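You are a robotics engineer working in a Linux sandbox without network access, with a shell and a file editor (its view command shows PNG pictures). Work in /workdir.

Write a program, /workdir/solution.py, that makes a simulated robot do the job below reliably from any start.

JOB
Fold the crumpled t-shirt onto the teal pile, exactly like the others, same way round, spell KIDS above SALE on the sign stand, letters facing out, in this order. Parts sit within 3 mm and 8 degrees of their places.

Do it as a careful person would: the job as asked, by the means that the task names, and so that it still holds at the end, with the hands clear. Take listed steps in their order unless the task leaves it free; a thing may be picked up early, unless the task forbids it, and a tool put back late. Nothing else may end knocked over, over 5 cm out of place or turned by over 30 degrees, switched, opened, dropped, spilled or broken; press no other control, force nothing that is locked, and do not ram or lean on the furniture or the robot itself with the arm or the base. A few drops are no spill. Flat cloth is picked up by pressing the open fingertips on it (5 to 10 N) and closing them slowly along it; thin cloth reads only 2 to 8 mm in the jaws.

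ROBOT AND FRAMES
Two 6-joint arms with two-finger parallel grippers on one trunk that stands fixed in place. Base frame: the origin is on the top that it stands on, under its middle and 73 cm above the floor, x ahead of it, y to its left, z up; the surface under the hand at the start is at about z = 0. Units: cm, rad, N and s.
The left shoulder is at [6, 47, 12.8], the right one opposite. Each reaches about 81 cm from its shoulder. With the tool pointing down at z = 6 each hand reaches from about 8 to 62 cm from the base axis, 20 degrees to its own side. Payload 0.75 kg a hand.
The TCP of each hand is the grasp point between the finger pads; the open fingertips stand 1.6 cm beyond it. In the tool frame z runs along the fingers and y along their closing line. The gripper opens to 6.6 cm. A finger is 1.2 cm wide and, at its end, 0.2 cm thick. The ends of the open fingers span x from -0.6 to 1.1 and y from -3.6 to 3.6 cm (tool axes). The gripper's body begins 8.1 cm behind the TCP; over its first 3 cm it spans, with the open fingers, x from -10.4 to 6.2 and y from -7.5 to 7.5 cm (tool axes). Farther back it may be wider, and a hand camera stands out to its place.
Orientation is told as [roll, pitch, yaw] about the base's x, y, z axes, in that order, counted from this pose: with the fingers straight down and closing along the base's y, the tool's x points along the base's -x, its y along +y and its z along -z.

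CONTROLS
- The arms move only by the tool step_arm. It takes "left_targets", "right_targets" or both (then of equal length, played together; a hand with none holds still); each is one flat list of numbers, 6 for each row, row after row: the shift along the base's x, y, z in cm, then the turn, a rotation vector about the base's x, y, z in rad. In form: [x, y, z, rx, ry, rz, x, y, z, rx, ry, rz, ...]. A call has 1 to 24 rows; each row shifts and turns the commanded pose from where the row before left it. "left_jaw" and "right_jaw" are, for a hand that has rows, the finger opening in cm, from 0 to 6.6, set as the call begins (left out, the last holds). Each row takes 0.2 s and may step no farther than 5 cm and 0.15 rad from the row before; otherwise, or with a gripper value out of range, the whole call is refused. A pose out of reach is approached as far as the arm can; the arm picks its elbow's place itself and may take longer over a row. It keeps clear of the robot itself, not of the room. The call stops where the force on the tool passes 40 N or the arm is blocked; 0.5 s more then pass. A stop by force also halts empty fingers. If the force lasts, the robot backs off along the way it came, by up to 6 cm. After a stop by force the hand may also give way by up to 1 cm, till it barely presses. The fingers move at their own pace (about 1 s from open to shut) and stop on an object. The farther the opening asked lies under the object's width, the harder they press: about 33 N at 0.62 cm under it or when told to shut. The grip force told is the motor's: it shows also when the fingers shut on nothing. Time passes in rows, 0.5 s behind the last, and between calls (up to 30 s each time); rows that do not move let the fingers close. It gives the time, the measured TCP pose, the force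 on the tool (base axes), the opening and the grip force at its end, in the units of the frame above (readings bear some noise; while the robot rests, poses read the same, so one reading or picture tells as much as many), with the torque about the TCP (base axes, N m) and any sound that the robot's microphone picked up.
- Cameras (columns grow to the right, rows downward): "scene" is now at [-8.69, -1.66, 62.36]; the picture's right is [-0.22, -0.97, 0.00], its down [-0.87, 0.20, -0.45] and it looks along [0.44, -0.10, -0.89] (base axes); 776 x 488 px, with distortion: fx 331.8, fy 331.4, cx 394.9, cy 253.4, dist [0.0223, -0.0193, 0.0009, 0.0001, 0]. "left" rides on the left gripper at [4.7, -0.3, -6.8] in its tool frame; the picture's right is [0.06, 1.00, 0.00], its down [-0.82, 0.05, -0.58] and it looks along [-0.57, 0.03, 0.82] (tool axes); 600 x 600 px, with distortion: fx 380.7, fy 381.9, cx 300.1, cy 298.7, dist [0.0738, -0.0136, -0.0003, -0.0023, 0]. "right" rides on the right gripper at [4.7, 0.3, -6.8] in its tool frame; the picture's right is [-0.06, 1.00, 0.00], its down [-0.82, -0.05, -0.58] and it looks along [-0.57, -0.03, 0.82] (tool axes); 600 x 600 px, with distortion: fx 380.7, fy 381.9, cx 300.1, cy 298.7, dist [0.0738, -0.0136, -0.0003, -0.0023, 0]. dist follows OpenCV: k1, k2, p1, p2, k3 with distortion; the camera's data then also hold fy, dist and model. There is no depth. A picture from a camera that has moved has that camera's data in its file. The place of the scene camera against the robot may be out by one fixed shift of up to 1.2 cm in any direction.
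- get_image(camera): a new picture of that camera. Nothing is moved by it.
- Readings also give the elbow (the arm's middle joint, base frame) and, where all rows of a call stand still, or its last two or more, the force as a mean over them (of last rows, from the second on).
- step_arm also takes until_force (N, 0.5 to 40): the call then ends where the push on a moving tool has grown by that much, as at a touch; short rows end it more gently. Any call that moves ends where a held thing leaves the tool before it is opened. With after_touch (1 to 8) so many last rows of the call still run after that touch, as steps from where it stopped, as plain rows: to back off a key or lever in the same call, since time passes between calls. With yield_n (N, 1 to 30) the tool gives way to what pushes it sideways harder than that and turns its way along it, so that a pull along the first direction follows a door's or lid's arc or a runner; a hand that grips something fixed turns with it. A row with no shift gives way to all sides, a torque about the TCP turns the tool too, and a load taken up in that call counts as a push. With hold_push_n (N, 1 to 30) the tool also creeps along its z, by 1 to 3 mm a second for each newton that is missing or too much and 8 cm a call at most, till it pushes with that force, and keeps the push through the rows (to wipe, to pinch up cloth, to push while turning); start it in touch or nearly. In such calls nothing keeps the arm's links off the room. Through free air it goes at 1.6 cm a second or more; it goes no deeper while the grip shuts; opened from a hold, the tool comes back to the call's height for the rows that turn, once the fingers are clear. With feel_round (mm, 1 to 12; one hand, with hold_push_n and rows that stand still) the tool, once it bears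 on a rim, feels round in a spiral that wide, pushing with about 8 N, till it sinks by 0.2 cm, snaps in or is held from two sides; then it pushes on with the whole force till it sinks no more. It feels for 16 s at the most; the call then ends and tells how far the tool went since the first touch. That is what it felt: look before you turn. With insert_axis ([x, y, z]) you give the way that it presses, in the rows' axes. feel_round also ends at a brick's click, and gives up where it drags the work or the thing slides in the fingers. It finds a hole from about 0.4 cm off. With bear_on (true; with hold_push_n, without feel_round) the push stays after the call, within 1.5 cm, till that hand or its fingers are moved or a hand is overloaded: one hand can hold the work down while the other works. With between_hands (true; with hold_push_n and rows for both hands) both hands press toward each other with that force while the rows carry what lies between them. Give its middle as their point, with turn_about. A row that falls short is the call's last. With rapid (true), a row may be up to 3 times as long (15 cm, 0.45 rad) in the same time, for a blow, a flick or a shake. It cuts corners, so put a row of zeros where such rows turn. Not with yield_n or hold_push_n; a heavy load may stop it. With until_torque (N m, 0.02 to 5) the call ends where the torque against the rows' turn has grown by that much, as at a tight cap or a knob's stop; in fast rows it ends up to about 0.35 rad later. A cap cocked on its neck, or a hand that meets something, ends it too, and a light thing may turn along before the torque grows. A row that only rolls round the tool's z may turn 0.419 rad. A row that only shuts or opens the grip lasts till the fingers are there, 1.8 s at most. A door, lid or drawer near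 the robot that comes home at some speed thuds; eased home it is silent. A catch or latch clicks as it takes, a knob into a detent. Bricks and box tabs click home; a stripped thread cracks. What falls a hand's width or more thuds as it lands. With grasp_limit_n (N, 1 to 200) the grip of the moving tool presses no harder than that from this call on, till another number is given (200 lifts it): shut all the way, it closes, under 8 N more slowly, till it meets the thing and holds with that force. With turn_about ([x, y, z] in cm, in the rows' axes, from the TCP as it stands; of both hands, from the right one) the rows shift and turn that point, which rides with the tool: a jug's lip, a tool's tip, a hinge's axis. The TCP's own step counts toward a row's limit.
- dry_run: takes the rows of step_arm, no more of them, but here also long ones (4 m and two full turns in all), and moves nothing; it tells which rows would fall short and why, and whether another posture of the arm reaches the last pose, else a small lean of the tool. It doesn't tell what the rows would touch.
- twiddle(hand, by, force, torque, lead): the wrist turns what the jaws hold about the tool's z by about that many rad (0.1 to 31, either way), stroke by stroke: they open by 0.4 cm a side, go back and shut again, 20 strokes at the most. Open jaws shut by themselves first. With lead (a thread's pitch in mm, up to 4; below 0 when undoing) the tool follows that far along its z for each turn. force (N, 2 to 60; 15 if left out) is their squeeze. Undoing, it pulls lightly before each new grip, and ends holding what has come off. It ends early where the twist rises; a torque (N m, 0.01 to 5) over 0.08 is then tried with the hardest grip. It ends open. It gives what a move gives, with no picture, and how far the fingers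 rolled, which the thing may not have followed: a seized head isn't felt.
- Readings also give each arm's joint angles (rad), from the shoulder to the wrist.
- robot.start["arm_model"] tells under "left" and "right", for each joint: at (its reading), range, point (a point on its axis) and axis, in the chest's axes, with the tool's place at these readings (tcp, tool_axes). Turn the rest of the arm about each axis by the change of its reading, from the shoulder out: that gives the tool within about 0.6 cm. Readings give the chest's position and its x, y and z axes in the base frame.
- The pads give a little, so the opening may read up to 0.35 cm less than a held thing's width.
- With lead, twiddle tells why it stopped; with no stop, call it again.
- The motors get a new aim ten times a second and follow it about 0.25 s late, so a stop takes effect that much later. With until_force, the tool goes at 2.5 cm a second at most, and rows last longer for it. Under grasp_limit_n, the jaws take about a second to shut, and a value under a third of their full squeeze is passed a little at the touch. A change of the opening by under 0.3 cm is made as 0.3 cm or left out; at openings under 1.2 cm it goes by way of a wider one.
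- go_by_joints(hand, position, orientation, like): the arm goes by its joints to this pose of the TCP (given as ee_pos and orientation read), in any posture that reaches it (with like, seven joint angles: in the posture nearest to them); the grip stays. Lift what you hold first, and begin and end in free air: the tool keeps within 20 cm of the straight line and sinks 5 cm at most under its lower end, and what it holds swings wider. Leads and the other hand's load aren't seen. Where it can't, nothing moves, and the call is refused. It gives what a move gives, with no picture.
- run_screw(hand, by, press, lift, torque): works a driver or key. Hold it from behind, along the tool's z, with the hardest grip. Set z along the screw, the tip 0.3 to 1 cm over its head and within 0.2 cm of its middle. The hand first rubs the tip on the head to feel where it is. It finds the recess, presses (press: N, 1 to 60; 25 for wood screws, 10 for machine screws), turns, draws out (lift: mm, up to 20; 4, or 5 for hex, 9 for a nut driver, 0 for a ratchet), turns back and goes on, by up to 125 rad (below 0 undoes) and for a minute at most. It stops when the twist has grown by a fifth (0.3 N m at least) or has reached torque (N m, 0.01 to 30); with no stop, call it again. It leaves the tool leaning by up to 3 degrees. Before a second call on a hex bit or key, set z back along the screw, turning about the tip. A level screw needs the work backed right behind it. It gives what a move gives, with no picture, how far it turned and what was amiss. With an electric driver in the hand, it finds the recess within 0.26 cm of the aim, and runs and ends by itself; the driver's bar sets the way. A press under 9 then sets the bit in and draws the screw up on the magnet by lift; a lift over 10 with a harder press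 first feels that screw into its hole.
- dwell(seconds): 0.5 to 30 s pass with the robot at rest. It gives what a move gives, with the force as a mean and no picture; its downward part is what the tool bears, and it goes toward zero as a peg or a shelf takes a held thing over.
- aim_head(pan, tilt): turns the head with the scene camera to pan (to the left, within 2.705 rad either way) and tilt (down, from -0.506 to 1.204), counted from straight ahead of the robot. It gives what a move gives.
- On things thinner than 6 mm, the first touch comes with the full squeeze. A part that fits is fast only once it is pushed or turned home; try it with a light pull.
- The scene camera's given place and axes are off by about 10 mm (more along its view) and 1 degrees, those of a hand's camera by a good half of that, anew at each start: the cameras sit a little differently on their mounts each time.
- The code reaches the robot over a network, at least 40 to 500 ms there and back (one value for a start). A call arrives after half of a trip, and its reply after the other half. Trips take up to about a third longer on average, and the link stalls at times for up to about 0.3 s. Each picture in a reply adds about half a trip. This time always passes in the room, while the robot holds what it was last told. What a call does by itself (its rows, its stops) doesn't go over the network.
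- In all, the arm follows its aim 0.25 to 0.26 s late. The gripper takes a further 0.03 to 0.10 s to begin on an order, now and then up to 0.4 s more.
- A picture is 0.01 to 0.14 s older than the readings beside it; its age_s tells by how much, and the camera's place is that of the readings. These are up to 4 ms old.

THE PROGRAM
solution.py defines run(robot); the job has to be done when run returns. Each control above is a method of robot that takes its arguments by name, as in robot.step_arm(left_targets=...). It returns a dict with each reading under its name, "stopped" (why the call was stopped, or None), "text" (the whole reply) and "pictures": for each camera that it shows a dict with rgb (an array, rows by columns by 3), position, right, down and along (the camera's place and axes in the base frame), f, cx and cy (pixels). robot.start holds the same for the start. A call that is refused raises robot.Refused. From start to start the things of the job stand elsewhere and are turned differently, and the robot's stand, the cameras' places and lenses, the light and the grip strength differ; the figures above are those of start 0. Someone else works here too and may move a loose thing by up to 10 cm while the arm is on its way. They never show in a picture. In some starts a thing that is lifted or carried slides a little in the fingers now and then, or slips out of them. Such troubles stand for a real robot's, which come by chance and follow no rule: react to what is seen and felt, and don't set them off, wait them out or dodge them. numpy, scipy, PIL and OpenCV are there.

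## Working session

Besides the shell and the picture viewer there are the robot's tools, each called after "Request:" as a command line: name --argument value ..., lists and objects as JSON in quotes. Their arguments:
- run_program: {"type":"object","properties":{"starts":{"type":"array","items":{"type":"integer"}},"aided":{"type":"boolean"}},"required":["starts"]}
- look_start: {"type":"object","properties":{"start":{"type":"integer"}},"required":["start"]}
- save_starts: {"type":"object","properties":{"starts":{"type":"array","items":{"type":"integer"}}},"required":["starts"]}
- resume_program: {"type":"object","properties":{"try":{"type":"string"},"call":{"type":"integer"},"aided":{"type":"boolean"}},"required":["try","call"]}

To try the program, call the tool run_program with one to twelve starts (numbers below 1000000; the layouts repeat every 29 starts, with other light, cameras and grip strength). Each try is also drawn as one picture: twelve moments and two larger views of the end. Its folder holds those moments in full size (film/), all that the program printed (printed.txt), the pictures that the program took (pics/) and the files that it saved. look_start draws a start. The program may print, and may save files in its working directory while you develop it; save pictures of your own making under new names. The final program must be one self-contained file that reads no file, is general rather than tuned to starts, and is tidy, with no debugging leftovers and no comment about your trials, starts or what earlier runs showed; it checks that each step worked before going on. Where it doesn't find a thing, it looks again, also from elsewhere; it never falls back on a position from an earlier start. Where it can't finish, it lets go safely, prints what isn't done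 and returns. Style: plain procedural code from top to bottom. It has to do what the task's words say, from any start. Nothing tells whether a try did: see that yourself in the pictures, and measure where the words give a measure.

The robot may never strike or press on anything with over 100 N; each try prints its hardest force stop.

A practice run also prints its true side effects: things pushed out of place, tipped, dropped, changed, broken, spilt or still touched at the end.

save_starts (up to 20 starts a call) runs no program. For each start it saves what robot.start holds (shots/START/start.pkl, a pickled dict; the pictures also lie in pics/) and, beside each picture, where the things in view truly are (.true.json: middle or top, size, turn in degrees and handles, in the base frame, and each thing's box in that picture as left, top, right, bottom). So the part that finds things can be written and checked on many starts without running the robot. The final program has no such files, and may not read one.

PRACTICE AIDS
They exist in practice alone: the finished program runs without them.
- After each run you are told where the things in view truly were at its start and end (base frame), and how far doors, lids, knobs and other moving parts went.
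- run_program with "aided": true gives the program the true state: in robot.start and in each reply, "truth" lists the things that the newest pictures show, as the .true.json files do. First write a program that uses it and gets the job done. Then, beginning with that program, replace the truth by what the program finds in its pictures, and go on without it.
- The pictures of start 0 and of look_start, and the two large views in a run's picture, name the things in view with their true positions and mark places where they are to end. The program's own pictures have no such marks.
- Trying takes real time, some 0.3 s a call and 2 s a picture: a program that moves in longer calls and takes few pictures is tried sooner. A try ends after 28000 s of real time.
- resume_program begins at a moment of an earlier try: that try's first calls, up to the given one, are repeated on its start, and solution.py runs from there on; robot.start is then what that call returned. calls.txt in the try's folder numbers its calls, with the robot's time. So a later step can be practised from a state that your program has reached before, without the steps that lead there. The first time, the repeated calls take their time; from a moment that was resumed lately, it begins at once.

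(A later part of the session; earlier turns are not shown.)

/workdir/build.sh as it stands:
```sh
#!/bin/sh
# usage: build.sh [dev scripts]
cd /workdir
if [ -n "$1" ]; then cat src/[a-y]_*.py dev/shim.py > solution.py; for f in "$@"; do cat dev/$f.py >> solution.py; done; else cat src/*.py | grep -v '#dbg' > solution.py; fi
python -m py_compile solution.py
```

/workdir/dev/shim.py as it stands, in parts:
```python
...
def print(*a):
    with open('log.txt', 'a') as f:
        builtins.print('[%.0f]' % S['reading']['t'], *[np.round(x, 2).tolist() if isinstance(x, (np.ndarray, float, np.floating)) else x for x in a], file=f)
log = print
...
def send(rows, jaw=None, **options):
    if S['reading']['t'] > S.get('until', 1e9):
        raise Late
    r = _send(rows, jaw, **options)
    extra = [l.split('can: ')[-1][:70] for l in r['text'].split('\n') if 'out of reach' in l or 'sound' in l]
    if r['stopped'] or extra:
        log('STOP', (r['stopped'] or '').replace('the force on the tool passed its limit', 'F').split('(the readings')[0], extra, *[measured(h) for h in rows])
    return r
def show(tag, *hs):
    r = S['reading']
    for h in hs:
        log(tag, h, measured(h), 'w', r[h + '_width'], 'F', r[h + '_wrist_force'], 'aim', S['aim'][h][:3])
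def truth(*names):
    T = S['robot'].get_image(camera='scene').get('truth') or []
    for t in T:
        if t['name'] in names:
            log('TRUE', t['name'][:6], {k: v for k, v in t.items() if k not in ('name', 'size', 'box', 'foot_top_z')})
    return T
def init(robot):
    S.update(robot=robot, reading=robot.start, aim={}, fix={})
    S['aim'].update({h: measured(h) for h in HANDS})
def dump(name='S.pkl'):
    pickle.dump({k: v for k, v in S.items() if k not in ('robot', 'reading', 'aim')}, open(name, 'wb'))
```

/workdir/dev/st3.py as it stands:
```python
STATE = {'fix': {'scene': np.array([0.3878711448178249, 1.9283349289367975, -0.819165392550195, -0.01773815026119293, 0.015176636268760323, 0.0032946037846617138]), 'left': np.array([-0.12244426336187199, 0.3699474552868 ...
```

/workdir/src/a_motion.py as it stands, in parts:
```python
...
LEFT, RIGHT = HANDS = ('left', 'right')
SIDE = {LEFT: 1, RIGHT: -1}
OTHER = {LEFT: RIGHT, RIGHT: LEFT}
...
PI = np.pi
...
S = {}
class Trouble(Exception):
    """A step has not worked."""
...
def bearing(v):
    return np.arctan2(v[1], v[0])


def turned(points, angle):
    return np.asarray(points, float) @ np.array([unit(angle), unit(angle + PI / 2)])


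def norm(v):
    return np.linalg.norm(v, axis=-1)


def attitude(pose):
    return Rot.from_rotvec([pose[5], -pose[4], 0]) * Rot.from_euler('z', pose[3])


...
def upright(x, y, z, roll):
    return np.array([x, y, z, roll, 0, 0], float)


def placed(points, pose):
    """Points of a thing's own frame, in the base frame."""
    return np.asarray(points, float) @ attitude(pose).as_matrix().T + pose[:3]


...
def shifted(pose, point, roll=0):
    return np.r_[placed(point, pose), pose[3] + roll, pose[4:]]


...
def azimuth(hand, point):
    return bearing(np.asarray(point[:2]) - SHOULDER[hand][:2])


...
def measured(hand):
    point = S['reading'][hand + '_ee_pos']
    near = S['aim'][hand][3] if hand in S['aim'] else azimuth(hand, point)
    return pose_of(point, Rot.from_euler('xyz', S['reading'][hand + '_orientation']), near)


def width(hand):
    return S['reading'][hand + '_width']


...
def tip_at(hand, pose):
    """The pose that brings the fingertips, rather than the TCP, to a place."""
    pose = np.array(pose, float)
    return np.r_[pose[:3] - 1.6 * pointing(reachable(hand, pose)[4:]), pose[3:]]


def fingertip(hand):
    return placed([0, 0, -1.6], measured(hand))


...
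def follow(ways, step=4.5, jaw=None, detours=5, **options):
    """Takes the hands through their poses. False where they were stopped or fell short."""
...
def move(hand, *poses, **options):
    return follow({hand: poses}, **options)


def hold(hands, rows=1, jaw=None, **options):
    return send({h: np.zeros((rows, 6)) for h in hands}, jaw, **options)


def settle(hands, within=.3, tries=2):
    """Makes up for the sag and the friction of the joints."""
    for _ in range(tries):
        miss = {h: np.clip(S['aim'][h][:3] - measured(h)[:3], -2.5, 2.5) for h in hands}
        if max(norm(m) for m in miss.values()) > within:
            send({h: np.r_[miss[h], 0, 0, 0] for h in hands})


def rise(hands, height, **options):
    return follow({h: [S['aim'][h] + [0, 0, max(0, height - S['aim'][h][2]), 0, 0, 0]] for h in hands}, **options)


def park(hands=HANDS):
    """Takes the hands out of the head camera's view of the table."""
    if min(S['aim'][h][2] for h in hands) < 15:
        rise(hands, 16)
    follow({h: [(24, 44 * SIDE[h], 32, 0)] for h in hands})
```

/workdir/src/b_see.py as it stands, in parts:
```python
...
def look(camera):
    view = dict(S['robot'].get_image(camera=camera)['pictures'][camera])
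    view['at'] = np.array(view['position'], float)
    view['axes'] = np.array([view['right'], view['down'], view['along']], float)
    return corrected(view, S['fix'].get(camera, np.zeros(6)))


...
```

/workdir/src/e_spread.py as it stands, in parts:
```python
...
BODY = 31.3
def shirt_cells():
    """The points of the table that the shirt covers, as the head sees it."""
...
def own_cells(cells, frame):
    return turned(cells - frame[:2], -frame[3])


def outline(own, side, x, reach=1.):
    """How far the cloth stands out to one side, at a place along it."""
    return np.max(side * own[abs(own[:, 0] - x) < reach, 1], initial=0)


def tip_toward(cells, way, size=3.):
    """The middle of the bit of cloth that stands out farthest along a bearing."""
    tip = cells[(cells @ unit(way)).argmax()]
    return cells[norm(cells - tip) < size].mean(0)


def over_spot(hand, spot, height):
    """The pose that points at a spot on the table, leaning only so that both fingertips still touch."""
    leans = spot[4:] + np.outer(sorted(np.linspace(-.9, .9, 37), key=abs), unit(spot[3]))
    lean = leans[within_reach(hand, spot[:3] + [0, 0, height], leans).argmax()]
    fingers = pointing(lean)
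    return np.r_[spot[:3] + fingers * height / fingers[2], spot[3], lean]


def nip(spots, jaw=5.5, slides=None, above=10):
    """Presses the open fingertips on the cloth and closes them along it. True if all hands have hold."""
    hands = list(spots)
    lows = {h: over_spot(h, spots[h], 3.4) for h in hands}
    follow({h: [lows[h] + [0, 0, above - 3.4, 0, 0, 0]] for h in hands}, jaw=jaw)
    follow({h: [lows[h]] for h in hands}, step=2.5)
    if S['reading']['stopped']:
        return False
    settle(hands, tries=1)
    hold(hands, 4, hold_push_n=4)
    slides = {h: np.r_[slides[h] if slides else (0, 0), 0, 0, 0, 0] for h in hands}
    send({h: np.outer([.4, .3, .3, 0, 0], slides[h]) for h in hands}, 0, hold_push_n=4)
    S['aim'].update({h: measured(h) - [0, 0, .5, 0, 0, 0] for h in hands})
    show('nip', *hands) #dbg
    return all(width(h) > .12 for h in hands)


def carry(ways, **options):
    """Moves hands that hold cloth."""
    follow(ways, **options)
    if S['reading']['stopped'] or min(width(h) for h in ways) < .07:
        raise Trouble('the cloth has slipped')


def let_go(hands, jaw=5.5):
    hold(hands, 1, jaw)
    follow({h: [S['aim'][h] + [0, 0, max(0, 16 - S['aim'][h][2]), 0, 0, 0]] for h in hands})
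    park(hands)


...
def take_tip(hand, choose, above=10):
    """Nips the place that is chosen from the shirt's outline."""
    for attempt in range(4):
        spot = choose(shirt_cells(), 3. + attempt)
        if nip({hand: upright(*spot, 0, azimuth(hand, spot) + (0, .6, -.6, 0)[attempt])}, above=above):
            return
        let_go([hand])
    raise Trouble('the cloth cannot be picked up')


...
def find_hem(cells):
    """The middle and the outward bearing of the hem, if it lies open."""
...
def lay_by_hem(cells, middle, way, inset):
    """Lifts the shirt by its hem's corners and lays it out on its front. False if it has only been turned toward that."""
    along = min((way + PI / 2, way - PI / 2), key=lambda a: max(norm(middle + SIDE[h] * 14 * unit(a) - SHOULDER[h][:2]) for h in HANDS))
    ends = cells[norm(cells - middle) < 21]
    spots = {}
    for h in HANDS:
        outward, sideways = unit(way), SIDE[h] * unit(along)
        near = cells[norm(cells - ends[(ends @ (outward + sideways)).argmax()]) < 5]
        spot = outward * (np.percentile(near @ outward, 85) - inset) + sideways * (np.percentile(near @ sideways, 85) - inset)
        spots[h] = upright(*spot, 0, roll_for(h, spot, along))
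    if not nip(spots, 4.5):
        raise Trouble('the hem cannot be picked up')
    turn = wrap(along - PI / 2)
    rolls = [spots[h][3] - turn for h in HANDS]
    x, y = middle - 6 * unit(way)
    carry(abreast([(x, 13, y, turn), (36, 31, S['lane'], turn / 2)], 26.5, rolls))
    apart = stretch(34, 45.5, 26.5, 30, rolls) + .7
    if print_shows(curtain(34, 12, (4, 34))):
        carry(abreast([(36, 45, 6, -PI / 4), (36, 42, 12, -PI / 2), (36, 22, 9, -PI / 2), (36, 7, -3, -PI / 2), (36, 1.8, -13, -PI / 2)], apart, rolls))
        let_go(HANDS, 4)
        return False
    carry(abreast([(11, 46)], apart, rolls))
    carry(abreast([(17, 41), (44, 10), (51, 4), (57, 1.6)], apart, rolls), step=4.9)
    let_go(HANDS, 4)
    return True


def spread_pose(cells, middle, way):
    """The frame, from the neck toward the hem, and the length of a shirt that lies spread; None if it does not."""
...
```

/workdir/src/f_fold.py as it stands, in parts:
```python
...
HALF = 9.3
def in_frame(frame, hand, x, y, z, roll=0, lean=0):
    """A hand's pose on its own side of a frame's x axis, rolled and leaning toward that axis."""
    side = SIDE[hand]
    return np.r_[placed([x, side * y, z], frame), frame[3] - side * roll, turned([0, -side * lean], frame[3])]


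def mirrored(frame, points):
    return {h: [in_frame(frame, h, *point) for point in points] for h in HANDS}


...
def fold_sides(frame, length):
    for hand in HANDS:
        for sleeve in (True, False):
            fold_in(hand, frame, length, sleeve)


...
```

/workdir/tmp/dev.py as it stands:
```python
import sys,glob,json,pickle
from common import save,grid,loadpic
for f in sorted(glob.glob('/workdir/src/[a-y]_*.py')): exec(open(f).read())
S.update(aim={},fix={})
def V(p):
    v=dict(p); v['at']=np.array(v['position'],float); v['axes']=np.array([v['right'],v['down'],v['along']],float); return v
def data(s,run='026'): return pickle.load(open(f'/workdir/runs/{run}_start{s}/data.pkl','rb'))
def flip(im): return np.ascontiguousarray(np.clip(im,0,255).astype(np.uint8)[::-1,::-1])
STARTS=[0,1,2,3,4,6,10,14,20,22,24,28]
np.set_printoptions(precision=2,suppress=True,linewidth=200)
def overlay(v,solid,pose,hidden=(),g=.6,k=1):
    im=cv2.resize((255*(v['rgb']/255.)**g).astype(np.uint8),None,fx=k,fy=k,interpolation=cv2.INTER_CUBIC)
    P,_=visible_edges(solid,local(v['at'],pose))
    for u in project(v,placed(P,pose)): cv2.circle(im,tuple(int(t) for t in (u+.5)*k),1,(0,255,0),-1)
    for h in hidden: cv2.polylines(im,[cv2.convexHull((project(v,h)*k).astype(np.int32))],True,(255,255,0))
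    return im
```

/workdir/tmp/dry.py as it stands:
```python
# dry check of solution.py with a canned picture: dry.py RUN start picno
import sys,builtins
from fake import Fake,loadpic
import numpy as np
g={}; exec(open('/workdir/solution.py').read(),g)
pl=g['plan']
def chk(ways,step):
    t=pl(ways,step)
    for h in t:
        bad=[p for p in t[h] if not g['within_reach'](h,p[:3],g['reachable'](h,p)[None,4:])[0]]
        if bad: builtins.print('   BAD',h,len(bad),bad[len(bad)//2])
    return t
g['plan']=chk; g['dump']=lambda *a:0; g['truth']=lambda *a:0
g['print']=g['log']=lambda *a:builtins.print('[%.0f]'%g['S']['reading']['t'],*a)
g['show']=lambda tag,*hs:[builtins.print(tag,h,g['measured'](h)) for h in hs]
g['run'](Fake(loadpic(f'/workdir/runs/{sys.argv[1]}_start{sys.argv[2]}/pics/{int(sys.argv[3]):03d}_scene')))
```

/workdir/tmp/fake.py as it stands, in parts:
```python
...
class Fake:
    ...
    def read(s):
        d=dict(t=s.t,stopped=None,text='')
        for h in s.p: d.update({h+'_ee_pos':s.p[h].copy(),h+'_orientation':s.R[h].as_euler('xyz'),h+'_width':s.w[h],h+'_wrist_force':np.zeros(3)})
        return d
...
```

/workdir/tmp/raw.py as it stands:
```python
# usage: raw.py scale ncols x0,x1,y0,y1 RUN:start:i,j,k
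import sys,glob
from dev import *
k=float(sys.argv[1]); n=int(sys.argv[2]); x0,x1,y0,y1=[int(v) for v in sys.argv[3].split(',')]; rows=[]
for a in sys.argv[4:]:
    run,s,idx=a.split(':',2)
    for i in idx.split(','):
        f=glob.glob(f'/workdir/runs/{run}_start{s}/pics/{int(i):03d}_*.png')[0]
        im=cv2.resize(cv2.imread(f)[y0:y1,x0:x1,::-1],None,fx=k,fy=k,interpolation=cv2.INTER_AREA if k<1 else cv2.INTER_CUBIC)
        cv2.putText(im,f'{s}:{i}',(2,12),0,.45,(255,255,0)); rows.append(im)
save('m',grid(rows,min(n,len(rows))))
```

```bash
cd /workdir && python - <<'E'
import re
s=open('src/e_spread.py').read()
a=s.index('def nip('); b=s.index('def carry(')
s=s[:a]+'''def nip(spots, jaw=5.5, above=10, slide=0):
    """Presses the open fingertips on the cloth and closes them along it. Gives the hands that have no hold."""
    hands = list(spots)
    lows = {h: over_spot(h, spots[h], 3.4 + slide / 4) for h in hands}
    follow({h: [lows[h] + [0, 0, above - 3.4, 0, 0, 0]] for h in hands}, jaw=jaw)
    follow({h: [lows[h]] for h in hands}, step=2.5)
    if S['reading']['stopped']:
        return hands
    settle(hands, tries=1)
    hold(hands, 7, hold_push_n=5)
    show('down', *hands) #dbg
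    # In a slide the inner finger stays where it is, and the outer one keeps to the table.
    for part in (.33, .67) if slide else ():
        send({h: np.outer([.5, .5, 0], np.r_[way_in(h) * slide * .33, 0, 0, 0]) for h in hands}, jaw * (1 - part), hold_push_n=5)
    send({h: np.outer([.5, .5, 0, 0, 0], np.r_[way_in(h) * slide * .33, 0, 0, 0]) for h in hands}, 0, hold_push_n=5)
    S['aim'].update({h: measured(h) - [0, 0, .5, 0, 0, 0] for h in hands})
    show('nip', *hands) #dbg
    return [h for h in hands if width(h) < .12]


def way_in(hand):
    """The level way from a hand's outer finger to its inner one."""
    closing = attitude(measured(hand)).apply([0, 1, 0]) * [1, 1, 0]
    return -SIDE[hand] * np.sign(closing[1]) * closing


'''+s[b:]
s=s.replace("if nip({hand: upright(*spot, 0, azimuth(hand, spot) + (0, .6, -.6, 0)[attempt])}, above=above):","if not nip({hand: upright(*spot, 0, azimuth(hand, spot) + (0, .6, -.6, 0)[attempt])}, above=above):")
s=s.replace("if not nip(spots, 4.5):","if nip(spots, 4.5):")
open('src/e_spread.py','w').write(s)
E
cat > dev/x2.py <<'E'

def neck_of(own):
    tips = [tip_toward(own[abs(own[:, 1] - 5.5 * side) < 3], PI, 1) for side in (1, -1)]
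    return np.mean(tips, 0) - [.5, 0]

def outlines(frame):
    own = own_cells(shirt_cells(), frame)
    print('outline', np.round([[outline(own, s, x) for x in range(2, 44, 4)] for s in (1, -1)], 1), np.percentile(own[abs(own[:, 1]) < 8, 0], [.5, 99.5]))
    return own

def fold_side(hand, frame, length):
    side, other = SIDE[hand], OTHER[hand]
    own = own_cells(shirt_cells(), frame) * [1, side]
    hem = np.percentile(own[own[:, 1] > 10, 0], 98)
    starts = {hand: np.array([hem - 2.3, outline(own, 1, hem - 3) - 1.2]), other: np.array([11.5, outline(own, 1, 11.5) - 1.4])}
    def pose(h, x, y, z, lean=0):
        return in_frame(frame, h, x, y, z, PI / 2) if h == hand else in_frame(frame, h, x, -y, z, PI / 2, lean)
    print('starts', *starts.values())
    empty = HANDS
    for attempt in range(3):
        empty = nip({h: pose(h, *starts[h], 0) for h in empty}, 4, 8)
        if not empty:
            break
        hold(empty, 1, 4)
        rise(empty, 6)
        starts.update({h: starts[h] - [1.5 * (h == hand), 1] for h in empty})
    else:
        raise Trouble('edge')
    ends = {hand: np.array([length - 2.6, 21 - starts[hand][1]]), other: np.array([11.5, 21.5 - starts[other][1]])}
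    ways = {h: [tip_at(h, pose(h, *(starts[h] + (ends[h] - starts[h]) * (1 - np.cos(t)) / 2), .4 + .8 * t / PI + .42 * np.sin(t) * (starts[h] - ends[h])[1], .5 + .5 * t / PI))
                for t in np.arange(1, 9) * PI / 8] for h in HANDS}
    carry(ways, step=2.5)
    settle(HANDS, .4, 1)
    for _ in range(2):
        own = outlines(frame)
        excess = {h: np.mean([outline(own, side, x) for x in xs]) - HALF for h, xs in ((other, range(6, 15)), (hand, range(28, 37)))}
        if max(excess.values()) < .4:
            break
        carry({h: [S['aim'][h] + np.r_[turned([0, -side * np.clip(1.7 * excess[h], 0, 4)], frame[3]), 0, 0, 0, 0]] for h in HANDS}, step=1.5)
    show('over', *HANDS)
    hold(HANDS, 1, 1.6)
    follow({h: [S['aim'][h] + np.r_[turned([0, -side * 2.5], frame[3]), 2, 0, 0, 0]] for h in HANDS}, step=1.5)
    let_go(HANDS, 3)

def grip_sides(frame, x, roll, tag):
    own = own_cells(shirt_cells(), frame)
    left, right = (outline(own, side, x, 1.5) for side in (1, -1))
    frame, half = shifted(frame, [x, (left - right) / 2, 0]), (left + right) / 2
    print('edges', left, right)
    follow(mirrored(frame, [(0 if roll == 0 else 4, 14, 14, roll, .4)]))
    if nip({h: in_frame(frame, h, 0, half - 1.7, 0, roll, .4) for h in HANDS}, 5, 8, 2):
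        raise Trouble('sides')
    look(LEFT); look(RIGHT)
    return frame, norm((fingertip(LEFT) - fingertip(RIGHT))[:2]) / 2

def page(frame, half, points):
    return {h: [tip_at(h, in_frame(frame, h, x, half, *rest)) for x, *rest in points] for h in HANDS}

def run(robot):
    init(robot); S.update(STATE); dump()
    cells = shirt_cells()
    frame, length = spread_pose(cells, *find_hem(cells))
    fold_side(LEFT, frame, length)
    own = outlines(frame)
    neck, hem = placed([np.r_[neck_of(own), 0], [length - 6, BODY / 2 - outline(own, -1, length - 6), 0]], frame)
    frame = upright(*neck, bearing(hem - neck))
    print('frame', frame)
    fold_side(RIGHT, frame, length)
    own = outlines(frame)
    truth('teal t-shirt')
    _, half = grip_sides(frame, length - 3.5, 0, 'hem')
    R = (length - 3.5 - 6) / 2
    carry(page(frame, half + .7, [(6 + R + R * np.cos(t), .6 + 1.6 * t / PI + (R - 1) * np.sin(t), t, .75) for t in np.arange(1, 9) * PI / 8]), step=2.5)
    show('over', *HANDS); look('scene')
    hold(HANDS, 1, 2)
    follow(mirrored(frame, [(6, 11, 6.5, PI, .7), (8, 14, 14, PI, .6)]), step=2)
    park()
    outlines(frame)
    truth('teal t-shirt')
E
./build.sh st3 x2; cd tmp; python dry.py 029 3 217 | grep -v 'outline\|^ \[\|down' | cut -c1-150
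```

```text
[0] hem [57.8  -2.94] 0.03490658503988659 1.0077992858485247
[0] pose [14.16 -6.16  0.    0.07] length 43.76656441689739 least 15.37703673567799 tips [-42.95   4.25] [-43.56  -5.13]
[0] starts [41.51 14.31] [11.5  18.65]
nip left [54.43 12.04  3.4  -1.5   0.02 -0.25]
nip right [24.33 12.24  3.4   1.64 -0.02  0.3 ]
over left [54.88 -4.04  2.69 -1.5   0.47 -0.48]
over right [ 26.24 -11.57   2.31   1.64  -0.16   0.79]
[24] frame [14.19 -6.17  0.    0.08  0.    0.  ]
[24] starts [39.83 14.2 ] [11.5  16.29]
nip left [ 26.62 -18.06   3.4   -1.5    0.06  -0.8 ]
nip right [ 54.97 -17.32   3.4    1.65  -0.    -0.  ]
over left [25.41 -1.32  2.26 -1.5  -0.   -0.77]
over right [54.88 -2.07  2.77  1.65  0.34  0.28]
[46] edges 15.53138408748136 15.432829134332348
nip left [53.31 10.49  3.9   0.08  0.03 -0.4 ]
nip right [ 55.36 -16.65   3.9    0.08  -0.03   0.4 ]
over left [19.11  8.87  3.99 -3.07  0.02 -0.65]
over right [ 21.34 -20.39   3.91   3.22  -0.06   0.74]
```

Request:
resume_program --try "029_start3" --call 194 --aided true

```text
start 3: the program ran to its end; ended at 405 s after 67 calls; force stops 0; side effects: none; picture: runs/031_start3/film.png
truly, at the start (base frame, cm): teal t-shirt middle [32.8, -4.9, 3.0], its own corners (two of the hem, then the upper outer ends) [[32.0, 2.2, 0.2], [32.6, -3.3, 0.1], [22.6, -8.5, 0.1], [40.3, 1.1, 0.1]], the middle of its top edge [30.1, -13.6, 0.4], 20% lying open; sign stand middle [36.2, 25.8, 2.7], turned -87.0 degrees; letter block middle [39.9, -35.4, 2.0], turned -87.0 degrees; letter block middle [33.1, -40.6, 2.0], turned -87.0 degrees; letter block middle [39.9, -45.8, 2.0], turned -99.0 degrees; letter block middle [33.1, -30.2, 2.0], turned -83.0 degrees; letter block middle [27.8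, -43.1, 1.5], turned -61.0 degrees; letter block middle [39.9, -40.6, 2.0], turned -83.0 degrees; letter block middle [33.1, -35.4, 2.0], turned -99.0 degrees; letter block middle [39.9, -30.2, 2.0], turned -99.0 degrees; folded teal t-shirt middle [31.9, 46.6, 3.1], turned -88.0 degrees; folded teal t-shirt middle [32.3, 46.3, 1.0], turned -89.0 degrees; letter tray middle [36.5, -38.0, 0.6], turned -90.0 degrees; sorting tub middle [56.5, 42.0, 3.0], turned -90.0 degrees; orange shorts middle [56.7, -42.9, 3.6], its own corners (two of the hem, then the upper outer ends) [[61.5, -46.9, 0.5], [59.5, -35.9, 0.5], [61.8, -34.2, 3.0], [65.8, -47.2, 0.9]], the middle of its top edge [57.5, -34.4, 4.9], 19% lying open; sorting tub middle [56.5, -42.0, 3.0], turned -90.0 degrees
truly, at the end (base frame, cm): teal t-shirt middle [26.6, -2.9, 1.5], its own corners (two of the hem, then the upper outer ends) [[18.4, 2.0, 0.7], [23.3, -15.5, 1.5], [19.2, -7.4, 0.1], [23.9, 3.0, 1.4]], the middle of its top edge [13.2, 0.6, 0.2], 34% lying open; sign stand middle [10.8, 27.9, 2.7], turned -90.0 degrees; letter block middle [39.9, -35.4, 2.0], turned -87.0 degrees; letter block middle [33.1, -40.6, 2.0], turned -87.0 degrees; letter block middle [39.9, -45.8, 2.0], turned -99.0 degrees; letter block middle [33.1, -30.2, 2.0], turned -83.0 degrees; letter block middle [27.8, -43.1, 1.5], turned -61.0 degrees; letter block middle [39.9, -40.6, 2.0], turned -83.0 degrees; letter block middle [33.1, -35.4, 2.0], turned -99.0 degrees; letter block middle [39.9, -30.2, 2.0], turned -99.0 degrees; folded teal t-shirt middle [31.9, 46.6, 3.1], turned -88.0 degrees; folded teal t-shirt middle [32.3, 46.3, 1.0], turned -89.0 degrees; letter tray middle [36.5, -38.0, 0.6], turned -90.0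 degrees; orange shorts middle [56.7, -42.9, 3.6], its own corners (two of the hem, then the upper outer ends) [[61.5, -46.9, 0.5], [59.5, -35.9, 0.5], [61.8, -34.2, 3.0], [65.8, -47.2, 0.9]], the middle of its top edge [57.5, -34.4, 4.9], 19% lying open; sorting tub middle [56.5, 42.0, 3.0], turned -90.0 degrees; sorting tub middle [56.5, -42.0, 3.0], turned -90.0 degrees
```

```bash
cd /workdir/tmp; cut -c1-170 ../runs/031_start3/log.txt | sed 's/ aim.*//; s/, /,/g'; ls ../runs/031_start3/pics | grep png | tr '\n' ' '
```

```text
[302] hem [57.79,-2.95] 0.03 1.01
[302] pose [14.19,-6.16,0.0,0.07] length 43.72 least 15.38 tips [-42.91,4.24] [-43.53,-5.14]
[302] starts [41.48,14.31] [11.5,18.66]
[310] down left [54.33,11.95,2.45,-1.48,0.01,-0.25] w 3.89 F [-3.6,3.2,8.2]
[310] down right [24.27,12.63,2.12,1.64,-0.02,0.3] w 3.98 F [-1.5,-4.1,5.9]
[317] nip left [54.13,11.28,2.48,-1.5,0.01,-0.25] w 0.0 F [-5.8,4.1,5.1]
[317] nip right [24.88,12.72,2.09,1.64,-0.02,0.31] w 0.42 F [-0.5,-5.4,6.6]
[324] down left [53.23,10.52,2.52,-1.49,0.02,-0.2] w 3.98 F [-5.0,4.5,6.7]
[327] nip left [53.18,10.24,2.55,-1.49,0.02,-0.2] w 0.31 F [0.6,-1.6,6.1]
[331] outline [[6.8,7.5,7.7,7.6,7.9,8.3,8.5,8.5,8.5,8.8,6.6],[10.1,17.6,17.4,17.1,16.7,4.2,11.6,15.2,15.2,15.2,15.0]] [0.96,43.92]
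[331] over left [53.75,4.35,2.7,-1.52,0.23,-0.2] w 0.31 F [-9.7,5.5,1.9]
[331] over right [25.65,-3.57,2.5,1.64,-0.15,0.8] w 0.39 F [3.4,0.8,3.0]
[340] outline [[6.2,6.5,6.5,6.6,7.1,7.5,7.7,7.8,7.5,7.8,8.1],[12.1,18.2,17.8,17.4,16.9,15.6,15.6,15.4,15.4,15.4,15.2]] [0.49,44.66]
[340] frame [13.82,-6.32,0.0,0.08,0.0,0.0]
[340] starts [40.13,14.32] [11.5,16.29]
[348] down left [26.94,-18.03,3.79,-1.47,0.08,-0.8] w 4.0 F [-1.1,3.4,7.6]
[348] down right [55.01,-16.87,1.76,1.66,-0.01,-0.0] w 3.81 F [-0.9,0.0,12.0]
[355] nip left [26.85,-18.28,3.82,-1.48,0.08,-0.81] w 0.39 F [-0.3,2.0,9.3]
[355] nip right [54.89,-16.75,1.81,1.67,-0.01,-0.01] w 0.34 F [-3.9,-1.8,5.5]
[359] outline [[0.0,0.0,0.0,0.0,0.0,0.0,7.6,7.9,7.8,7.9,8.5],[0.0,0.0,0.0,0.0,0.0,0.0,2.4,8.6,8.6,8.6,8.5]] [25.44,45.85]
[359] over left [26.57,-9.3,3.16,-1.47,0.07,-0.87] w 0.34 F [5.0,-3.6,12.8]
[359] over right [54.69,-9.56,2.37,1.66,0.14,0.11] w 0.34 F [-11.5,-6.2,0.5]
[369] outline [[10.4,10.4,10.3,10.0,9.9,9.8,9.5,9.2,8.6,8.2,8.3],[3.7,6.9,7.1,6.9,6.3,6.9,7.5,7.8,8.6,9.2,9.2]] [0.47,44.67]
[369] TRUE teal t {'centre': [32.6,-2.8,0.9],'corners': [[55.1,5.9,0.2],[12.6,3.6,0.2],[17.1,-12.2,0.9],[54.0,-11.6,0.7]],'top_z': 4.6,'own_corners': [[55
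[369] edges 8.27 9.32
[377] down left [52.07,4.84,3.39,0.08,0.1,-0.39] w 5.01 F [-5.3,2.5,5.2]
[377] down right [54.77,-11.82,2.4,0.06,-0.04,0.39] w 5.07 F [-5.3,-4.1,8.7]
[382] nip left [53.3,3.71,2.86,0.08,0.12,-0.39] w 0.2 F [-7.3,6.4,5.8]
[382] nip right [54.84,-10.31,1.47,0.06,-0.04,0.38] w 0.14 F [-9.2,-7.8,4.7]
[389] STOP  ['row 1 (row 1: joint 6 at its end (1 is at the shoulder); short by 0.9 '] [19.67,2.11,6.2,-2.93,0.04,-0.7] [21.07,-12.96,7.2,3.06,-0.09,0.71]
[390] STOP  ['row 1 (row 1: joint 6 at its end (1 is at the shoulder); short by 1.9 '] [19.47,2.3,4.9,-3.0,0.04,-0.69] [21.05,-13.01,7.11,3.06,-0.09,0.7]
[390] STOP  ['row 1 (row 1: joint 6 at its end (1 is at the shoulder); short by 1.7 '] [19.26,2.28,4.17,-3.02,0.05,-0.69] [21.02,-13.06,6.94,3.07,-0.09,0.7]
[391] STOP  ['row 1 (row 1: joint 6 at its end (1 is at the shoulder); short by 1.7 '] [19.13,2.23,3.79,-3.04,0.04,-0.7] [20.88,-13.06,6.84,3.08,-0.08,0.69]
[392] STOP  ['row 1 (row 1: joint 6 at its end (1 is at the shoulder); short by 1.7 '] [19.13,2.26,3.58,-3.05,0.05,-0.69] [20.82,-13.07,6.78,3.09,-0.09,0.69]
[393] STOP  ['row 1 (row 1: joint 6 at its end (1 is at the shoulder); short by 1.7 '] [19.1,2.24,3.53,-3.05,0.05,-0.69] [20.78,-13.14,6.63,3.09,-0.09,0.68]
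[393] over left [19.1,2.24,3.53,-3.05,0.05,-0.69] w 0.2 F [-0.1,0.0,3.3]
[393] over right [20.78,-13.14,6.63,3.09,-0.09,0.68] w 0.11 F [0.8,-0.7,1.5]
[395] STOP  ['row 1 (row 1: joint 6 at its end (1 is at the shoulder); short by 0.7 '] [18.69,3.29,3.6,-3.06,0.05,-0.68] [20.58,-13.47,6.26,3.11,-0.09,0.67]
[396] STOP  ['row 1 (row 1: joint 6 at its end (1 is at the shoulder); short by 3.1 '] [18.93,5.02,6.43,-3.05,0.06,-0.7] [20.64,-13.7,6.31,3.12,-0.08,0.66]
[405] outline [[12.4,12.4,11.8,11.2,10.9,10.6,9.7,0.0,0.0,0.0,0.0],[3.2,7.3,11.1,11.2,10.4,9.0,6.8,0.0,0.0,0.0,0.0]] [-0.63,26.06]
[405] TRUE teal t {'centre': [26.6,-2.9,1.5],'corners': [[12.7,6.1,0.2],[17.0,-12.6,0.9],[36.4,-12.6,1.0],[35.2,6.1,2.9]],'top_z': 5.2,'own_corners': [[18
230_scene.png 231_scene.png 232_scene.png 248_scene.png 254_scene.png 255_scene.png 264_scene.png 270_scene.png 271_scene.png 272_scene.png 281_left.png 282_right.png 291_scene.png 299_scene.png 300_scene.png 
```

```bash
cd /workdir/tmp; python tops2.py .16 6,64,-26,16 6 031:3:248,254,264,270,291,299 && cp m.png m0.png; python raw.py .6 2 0,600,0,600 031:3:281,282; python -c "
import cv2,numpy as np
a=cv2.imread('m.png'); b=cv2.imread('m0.png'); c=cv2.imread('/workdir/runs/031_start3/pics/270_scene.png')[120:360,300:560]; d=cv2.imread('/workdir/runs/031_start3/pics/299_scene.png')[120:360,300:560]
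a=cv2.hconcat([a]+[cv2.resize(x,(390,360),interpolation=cv2.INTER_CUBIC) for x in (c,d)]); a=np.pad(a,((0,0),(0,b.shape[1]-a.shape[1]),(0,0))); cv2.imwrite('m.png',cv2.vconcat([b,a]))"
```

```text
(no output)
```

View /workdir/tmp/m.png

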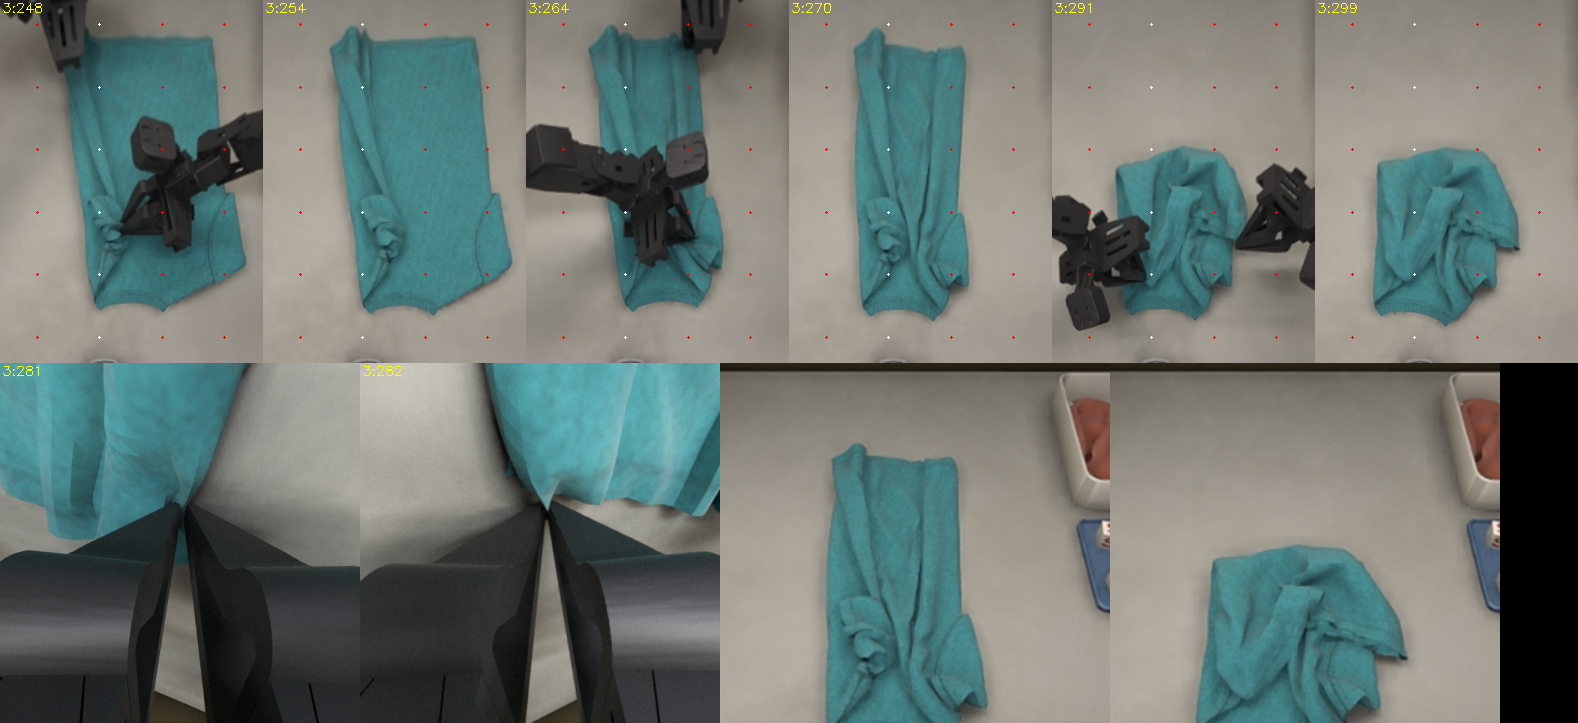

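```bash
cd /workdir
python - <<'E'
s=open('src/e_spread.py').read()
a=s.index('def nip('); b=s.index('def carry(')
s=s[:a]+'''def nip(spots, jaw=5.5, above=10, slides=None):
    """Presses the open fingertips on the cloth and closes them along it. Gives the hands that have no hold."""
    hands = list(spots)
    lows = {h: over_spot(h, spots[h], 3.4) for h in hands}
    follow({h: [lows[h] + [0, 0, above - 3.4, 0, 0, 0]] for h in hands}, jaw=jaw)
    follow({h: [lows[h]] for h in hands}, step=2.5)
    if S['reading']['stopped']:
        return hands
    settle(hands, tries=1)
    hold(hands, 6, hold_push_n=4)
    show('down', *hands) #dbg
    slides = {h: np.r_[slides[h] if slides else (0, 0), 0, 0, 0, 0] for h in hands}
    send({h: np.outer([.4, .3, .3, 0, 0], slides[h]) for h in hands}, 0, hold_push_n=4)
    S['aim'].update({h: measured(h) - [0, 0, .5, 0, 0, 0] for h in hands})
    show('nip', *hands) #dbg
    return [h for h in hands if width(h) < .12]


'''+s[b:]
open('src/e_spread.py','w').write(s)
E
cat > dev/xl.py <<'E'

def neck_of(own):
    tips = [tip_toward(own[abs(own[:, 1] - 5.5 * side) < 3], PI, 1) for side in (1, -1)]
    return np.mean(tips, 0) - [.5, 0]

def outlines(frame):
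    own = own_cells(shirt_cells(), frame)
    print('outline', np.round([[outline(own, s, x) for x in range(2, 48, 4)] for s in (1, -1)], 1), np.percentile(own[abs(own[:, 1]) < 8, 0], [.5, 99.5]))
    return own

def page(frame, half, points):
    return {h: [tip_at(h, in_frame(frame, h, x, half, *rest)) for x, *rest in points] for h in HANDS}

def grip_sides(frame, x, roll, slide=2.2):
    own = own_cells(shirt_cells(), frame)
    left, right = (outline(own, side, x, 1.5) for side in (1, -1))
    middle, half = shifted(frame, [x, (left - right) / 2, 0]), (left + right) / 2
    print('edges', left, right)
    follow(mirrored(middle, [(4 if roll else 0, 14, 14, roll, .3)]))
    slides = {h: turned([0, -SIDE[h] * np.clip(half - 7.2, 0, slide)], frame[3]) for h in HANDS}
    if nip({h: in_frame(middle, h, 0, half - 1.6, 0, roll, .2) for h in HANDS}, 5, 8, slides):
        raise Trouble('sides')
    return (left - right) / 2, norm((fingertip(LEFT) - fingertip(RIGHT))[:2]) / 2
E
cat > dev/x3.py <<'E'

def fold_in(hand, frame, length, sleeve):
    side = SIDE[hand]
    for attempt in range(3):
        own = own_cells(shirt_cells(), frame) * [1, side]
        if sleeve:
            x = goal = 12
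            edge = reach = outline(own, 1, x)
        else:
            near = own[norm(own - own[own.sum(1).argmax()]) < 5]
            x, edge = np.percentile(near, 85, 0) - [1.3, -.6]
            goal, reach = length - 2, BODY / 2
        held = 2.4 + .7 * attempt
        spot = in_frame(frame, hand, x, edge - held + 2, 0)
        if not nip({hand: spot}, 4, 8, {hand: turned([0, -2 * side], frame[3])}):
            break
        let_go([hand])
    else:
        raise Trouble('the edge cannot be picked up')
    start, end = np.array([x, edge - held]), np.array([goal, 2 * HALF - reach + held + (.7 if sleeve else -1)])
    arc = [(*(start + (end - start) * (1 - np.cos(t)) / 2), .4 + .8 * t / PI + .5 * np.sin(t) * (start - end)[1]) for t in np.arange(1, 9) * PI / 8]
    poses = [in_frame(frame, hand, *point) - [0, 0, 0, 0, .07 * i * sleeve, 0] for i, point in enumerate(arc)]
    carry({hand: [tip_at(hand, pose) for pose in poses]}, step=3)
    settle([hand], .4, 1)
    for _ in range(2 * sleeve):
        own = own_cells(shirt_cells(), frame)
        excess = np.mean([outline(own, side, x) for x in range(8, 15)]) - HALF - .2
        print('excess', hand, excess) #dbg
        if excess < .3:
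            break
        carry({hand: [S['aim'][hand] + np.r_[turned([0, -side * min(1.7 * excess, 4)], frame[3]), 0, 0, 0, 0]]}, step=1.5)
    show('over', hand) #dbg
    hold([hand], 1, 1.6)
    move(hand, S['aim'][hand] + np.r_[turned([0, -side * 2.5], frame[3]), 1, 0, 0, 0], S['aim'][hand] + np.r_[turned([0, -side * 3], frame[3]), 5, 0, 0, 0], step=1.5)
    let_go([hand], 3)

def run(robot):
    init(robot); S.update(STATE); dump()
    cells = shirt_cells()
    frame, length = spread_pose(cells, *find_hem(cells))
    fold_sides(frame, length)
    own = outlines(frame)
    neck, hem = placed([np.r_[neck_of(own), 0], [length - 4, (outline(own, 1, length - 4) - outline(own, -1, length - 4)) / 2, 0]], frame)
    frame = upright(*neck, bearing(hem - neck))
    print('frame', frame)
    truth('teal t-shirt')
    off, half = grip_sides(frame, 5.6, PI)
    R = (length + 1.5 - 2 * 5.6) / 2
    carry(page(shifted(frame, [0, off, 0]), half + .6, [(5.6 + R - R * np.cos(t), .6 + 1.6 * t / PI + (R - 1) * np.sin(t), PI - t, .5 if t < .5 else .75) for t in np.arange(1, 9) * PI / 8]), step=2.5)
    show('over', *HANDS); look('scene')
    hold(HANDS, 1, 2)
    follow(mirrored(frame, [(5.6 + 2 * R, 11, 6, 0, .7), (2 * R + 3, 14, 14, 0, .6)]), step=2)
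    park()
    own = outlines(frame)
    truth('teal t-shirt')
    fold, end = np.percentile(own[abs(own[:, 1]) < 8, 0], [.5, 99.5])
    x = end - 5.5
    off, half = grip_sides(frame, x, 0)
    look(LEFT); look(RIGHT)
    R = x - fold
    frame = shifted(frame, [0, off, 0])
    carry(page(frame, half + .5, [(x - R + R * np.cos(t), .6 + R * np.sin(t), t, .5 if t < .5 else .8) for t in np.arange(1, 5) * PI / 8] + [(fold, R + 7, PI / 2, 1)]), step=2.5)
    show('hang', *HANDS); look('scene'); truth('teal t-shirt')
E
./build.sh st3 xl x3; cd tmp; python dry.py 029 3 272 2>&1| grep -v 'outline\|^ \[\|down' | cut -c1-150 | tail -5;  python dry.py 029 3 217 | grep 'BAD\|rror\|hang'
```

```text
  File "/workdir/tmp/dry.py", line 16, in <module>
    g['run'](Fake(loadpic(f'/workdir/runs/{sys.argv[1]}_start{sys.argv[2]}/pics/{int(sys.argv[3]):03d}_scene')))
    ~~~~~~~~^^^^^^^^^^^^^^^^^^^^^^^^^^^^^^^^^^^^^^^^^^^^^^^^^^^^^^^^^^^^^^^^^^^^^^^^^^^^^^^^^^^^^^^^^^^^^^^^^^^^
  File "<string>", line 1053, in run
TypeError: Value after * must be an iterable, not NoneType
hang left [13.91  7.91 45.81 -1.49  0.05 -1.  ]
hang right [ 16.34 -19.78  46.17   1.65  -0.28   0.67]
```

Request:
resume_program --try "029_start3" --call 194 --aided true

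```text
start 3: the program ran to its end; ended at 424 s after 86 calls; force stops 0; side effects: sale tee is still touched; picture: runs/032_start3/film.png
truly, at the start (base frame, cm): teal t-shirt middle [32.8, -4.9, 3.0], its own corners (two of the hem, then the upper outer ends) [[32.0, 2.2, 0.2], [32.6, -3.3, 0.1], [22.6, -8.5, 0.1], [40.3, 1.1, 0.1]], the middle of its top edge [30.1, -13.6, 0.4], 20% lying open; sign stand middle [36.2, 25.8, 2.7], turned -87.0 degrees; letter block middle [39.9, -35.4, 2.0], turned -87.0 degrees; letter block middle [33.1, -40.6, 2.0], turned -87.0 degrees; letter block middle [39.9, -45.8, 2.0], turned -99.0 degrees; letter block middle [33.1, -30.2, 2.0], turned -83.0 degrees; letter block middle [27.8, -43.1, 1.5], turned -61.0 degrees; letter block middle [39.9, -40.6, 2.0], turned -83.0 degrees; letter block middle [33.1, -35.4, 2.0], turned -99.0 degrees; letter block middle [39.9, -30.2, 2.0], turned -99.0 degrees; folded teal t-shirt middle [31.9, 46.6, 3.1], turned -88.0 degrees; folded teal t-shirt middle [32.3, 46.3, 1.0], turned -89.0 degrees; letter tray middle [36.5, -38.0, 0.6], turned -90.0 degrees; sorting tub middle [56.5, 42.0, 3.0], turned -90.0 degrees; orange shorts middle [56.7, -42.9, 3.6], its own corners (two of the hem, then the upper outer ends) [[61.5, -46.9, 0.5], [59.5, -35.9, 0.5], [61.8, -34.2, 3.0], [65.8, -47.2, 0.9]], the middle of its top edge [57.5, -34.4, 4.9], 19% lying open; sorting tub middle [56.5, -42.0, 3.0], turned -90.0 degrees
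truly, at the end (base frame, cm): teal t-shirt middle [37.9, -4.1, 15.6], its own corners (two of the hem, then the upper outer ends) [[36.9, 0.4, 22.3], [38.1, -6.8, 18.7], [39.7, -13.0, 18.7], [37.7, 3.0, 14.5]], the middle of its top edge [40.5, -3.4, 22.5], 12% lying open; sign stand middle [10.8, 27.9, 2.7], turned -90.0 degrees; letter block middle [39.9, -35.4, 2.0], turned -87.0 degrees; letter block middle [33.1, -40.6, 2.0], turned -87.0 degrees; letter block middle [39.9, -45.8, 2.0], turned -99.0 degrees; letter block middle [33.1, -30.2, 2.0], turned -83.0 degrees; letter block middle [27.8, -43.1, 1.5], turned -61.0 degrees; letter block middle [39.9, -40.6, 2.0], turned -83.0 degrees; letter block middle [33.1, -35.4, 2.0], turned -99.0 degrees; letter block middle [39.9, -30.2, 2.0], turned -99.0 degrees; letter tray middle [36.5, -38.0, 0.6], turned -90.0 degrees; orange shorts middle [56.7, -42.9, 3.6], its own corners (two of the hem, then the upper outer ends) [[61.5, -46.9, 0.5], [59.5, -35.9, 0.5], [61.8, -34.2, 3.0], [65.8, -47.2, 0.9]], the middle of its top edge [57.5, -34.4, 4.9], 19% lying open; sorting tub middle [56.5, -42.0, 3.0], turned -90.0 degrees
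```

```bash
cd /workdir/tmp; cat > lg.sh <<'E'
cut -c1-400 /workdir/runs/$1/log.txt | grep -v "${2:-down}" | sed "s/ aim.*//; s/, /,/g; s/'corners.*top_z/top_z/; s/'open_share.*//" | cut -c1-${3:-175}
ls /workdir/runs/$1/pics | grep png | sed 's/_scene.png//; s/.png//' | tr '\n' ' '
E
sh lg.sh 032_start3
```

```text
[302] hem [57.79,-2.95] 0.03 1.01
[302] pose [14.19,-6.16,0.0,0.07] length 43.72 least 15.38 tips [-42.91,4.24] [-43.53,-5.14]
[311] nip left [25.05,12.98,2.26,0.08,0.01,0.01] w 0.25 F [-1.1,5.0,4.3]
[315] excess left 0.65
[316] excess left -0.11
[316] over left [26.9,-4.89,3.0,0.07,-0.45,-0.1] w 0.25 F [-4.3,8.0,8.5]
[333] nip left [55.75,6.27,2.11,0.07,0.45,0.03] w 0.53 F [-6.7,8.2,4.7]
[336] over left [54.87,1.86,2.91,0.08,0.32,-0.29] w 0.5 F [-6.2,5.9,3.9]
[352] nip right [27.35,-21.44,1.96,0.07,0.01,-0.0] w 0.34 F [-2.1,-4.3,6.8]
[354] excess right 0.42
[355] excess right 0.05
[355] over right [27.12,-8.04,2.52,0.07,-0.49,-0.0] w 0.34 F [-4.5,-5.4,1.3]
[370] nip right [55.85,-15.49,1.87,0.07,0.05,0.0] w 0.36 F [-8.6,-6.2,5.5]
[373] over right [55.46,-7.51,2.83,0.08,0.22,0.17] w 0.34 F [-0.5,-0.3,1.6]
[381] outline [[5.7,8.6,8.9,8.9,8.9,9.3,9.7,9.8,9.5,8.9,8.2,6.6],[9.1,9.6,9.9,9.9,9.9,10.1,10.0,9.5,9.1,8.6,7.5,0.9]] [1.83,45.11]
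[381] frame [15.22,-7.3,0.0,0.11,0.0,0.0]
[381] TRUE teal t {'centre': [34.7,-4.8,0.9],top_z': 4.4,'own_corners': [[56.8,0.7,1.1],[54.0,-4.3,1.5],[21.9,-12.0,1.4],[26.8,-2.5,1.8]],'lies_open': 0.52,'neck': [16.0,-7.2,
[381] edges 9.63 8.75
[395] nip left [20.18,0.18,2.55,-3.03,0.02,-0.18] w 0.42 F [-0.8,4.4,4.5]
[395] nip right [21.3,-12.68,2.04,3.25,-0.03,0.18] w 0.34 F [-2.3,-4.2,6.4]
[401] over left [53.13,4.69,3.96,0.1,0.07,-0.73] w 0.39 F [-5.0,3.5,6.4]
[401] over right [55.05,-10.22,3.08,0.12,-0.11,0.73] w 0.34 F [-7.7,-3.5,1.3]
[409] outline [[0.0,0.0,0.0,0.0,0.0,0.0,10.8,11.8,12.0,11.6,10.9,10.9],[0.0,0.0,0.0,0.0,0.0,0.0,9.7,9.7,9.2,9.5,9.4,9.0]] [23.66,46.12]
[409] TRUE teal t {'centre': [47.7,-2.3,1.6],top_z': 5.2,'own_corners': [[56.9,4.5,1.0],[54.0,-4.3,1.0],[51.3,-10.3,1.1],[47.0,4.2,0.9]],'lies_open': 0.3,'neck': [58.4,-1.4,0.
[409] edges 11.08 9.46
[419] nip left [54.6,4.98,2.8,0.11,0.21,-0.15] w 0.59 F [-4.9,4.7,6.3]
[419] nip right [56.13,-9.1,2.42,0.11,0.17,0.21] w 0.53 F [-7.8,-5.9,5.2]
[424] hang left [37.59,4.16,24.2,-1.46,0.07,-0.98] w 0.5 F [4.6,-5.2,0.5]
[424] hang right [39.21,-12.01,23.51,1.67,-0.14,0.97] w 0.45 F [-0.5,2.6,-3.2]
[424] TRUE teal t {'centre': [38.0,-4.1,15.6],top_z': 26.8,'own_corners': [[36.9,0.4,22.3],[38.1,-6.8,18.7],[39.7,-13.0,18.7],[37.8,3.0,14.5]],'lies_open': 0.12,'neck': [40.5,
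230 231 232 240 242 248 261 268 270 276 287 288 289 299 304 305 306 313_left 314_right 316 317 
```

```bash
cd /workdir/tmp; cat > mont.py <<'E'
# stack the pictures m0.png, m1.png ... given as arguments
import cv2,sys,numpy as np
ims=[cv2.imread(f) for f in sys.argv[1:]]; W=max(i.shape[1] for i in ims)
cv2.imwrite('m.png',cv2.vconcat([np.pad(i,((0,0),(0,W-i.shape[1]),(0,0))) for i in ims]))
E
python tops2.py .16 10,64,-26,16 5 032:3:248,261,276,287,304 && cp m.png m0.png; python raw.py .55 2 0,600,0,600 032:3:313,314; cp m.png m1.png;  python raw.py 1.5 2 290,510,30,250 032:3:304,316; python -c "
import cv2
cv2.imwrite('m1.png',cv2.hconcat([cv2.imread('m1.png'),cv2.imread('m.png')]))"; python mont.py m0.png m1.png
```

```text
(no output)
```

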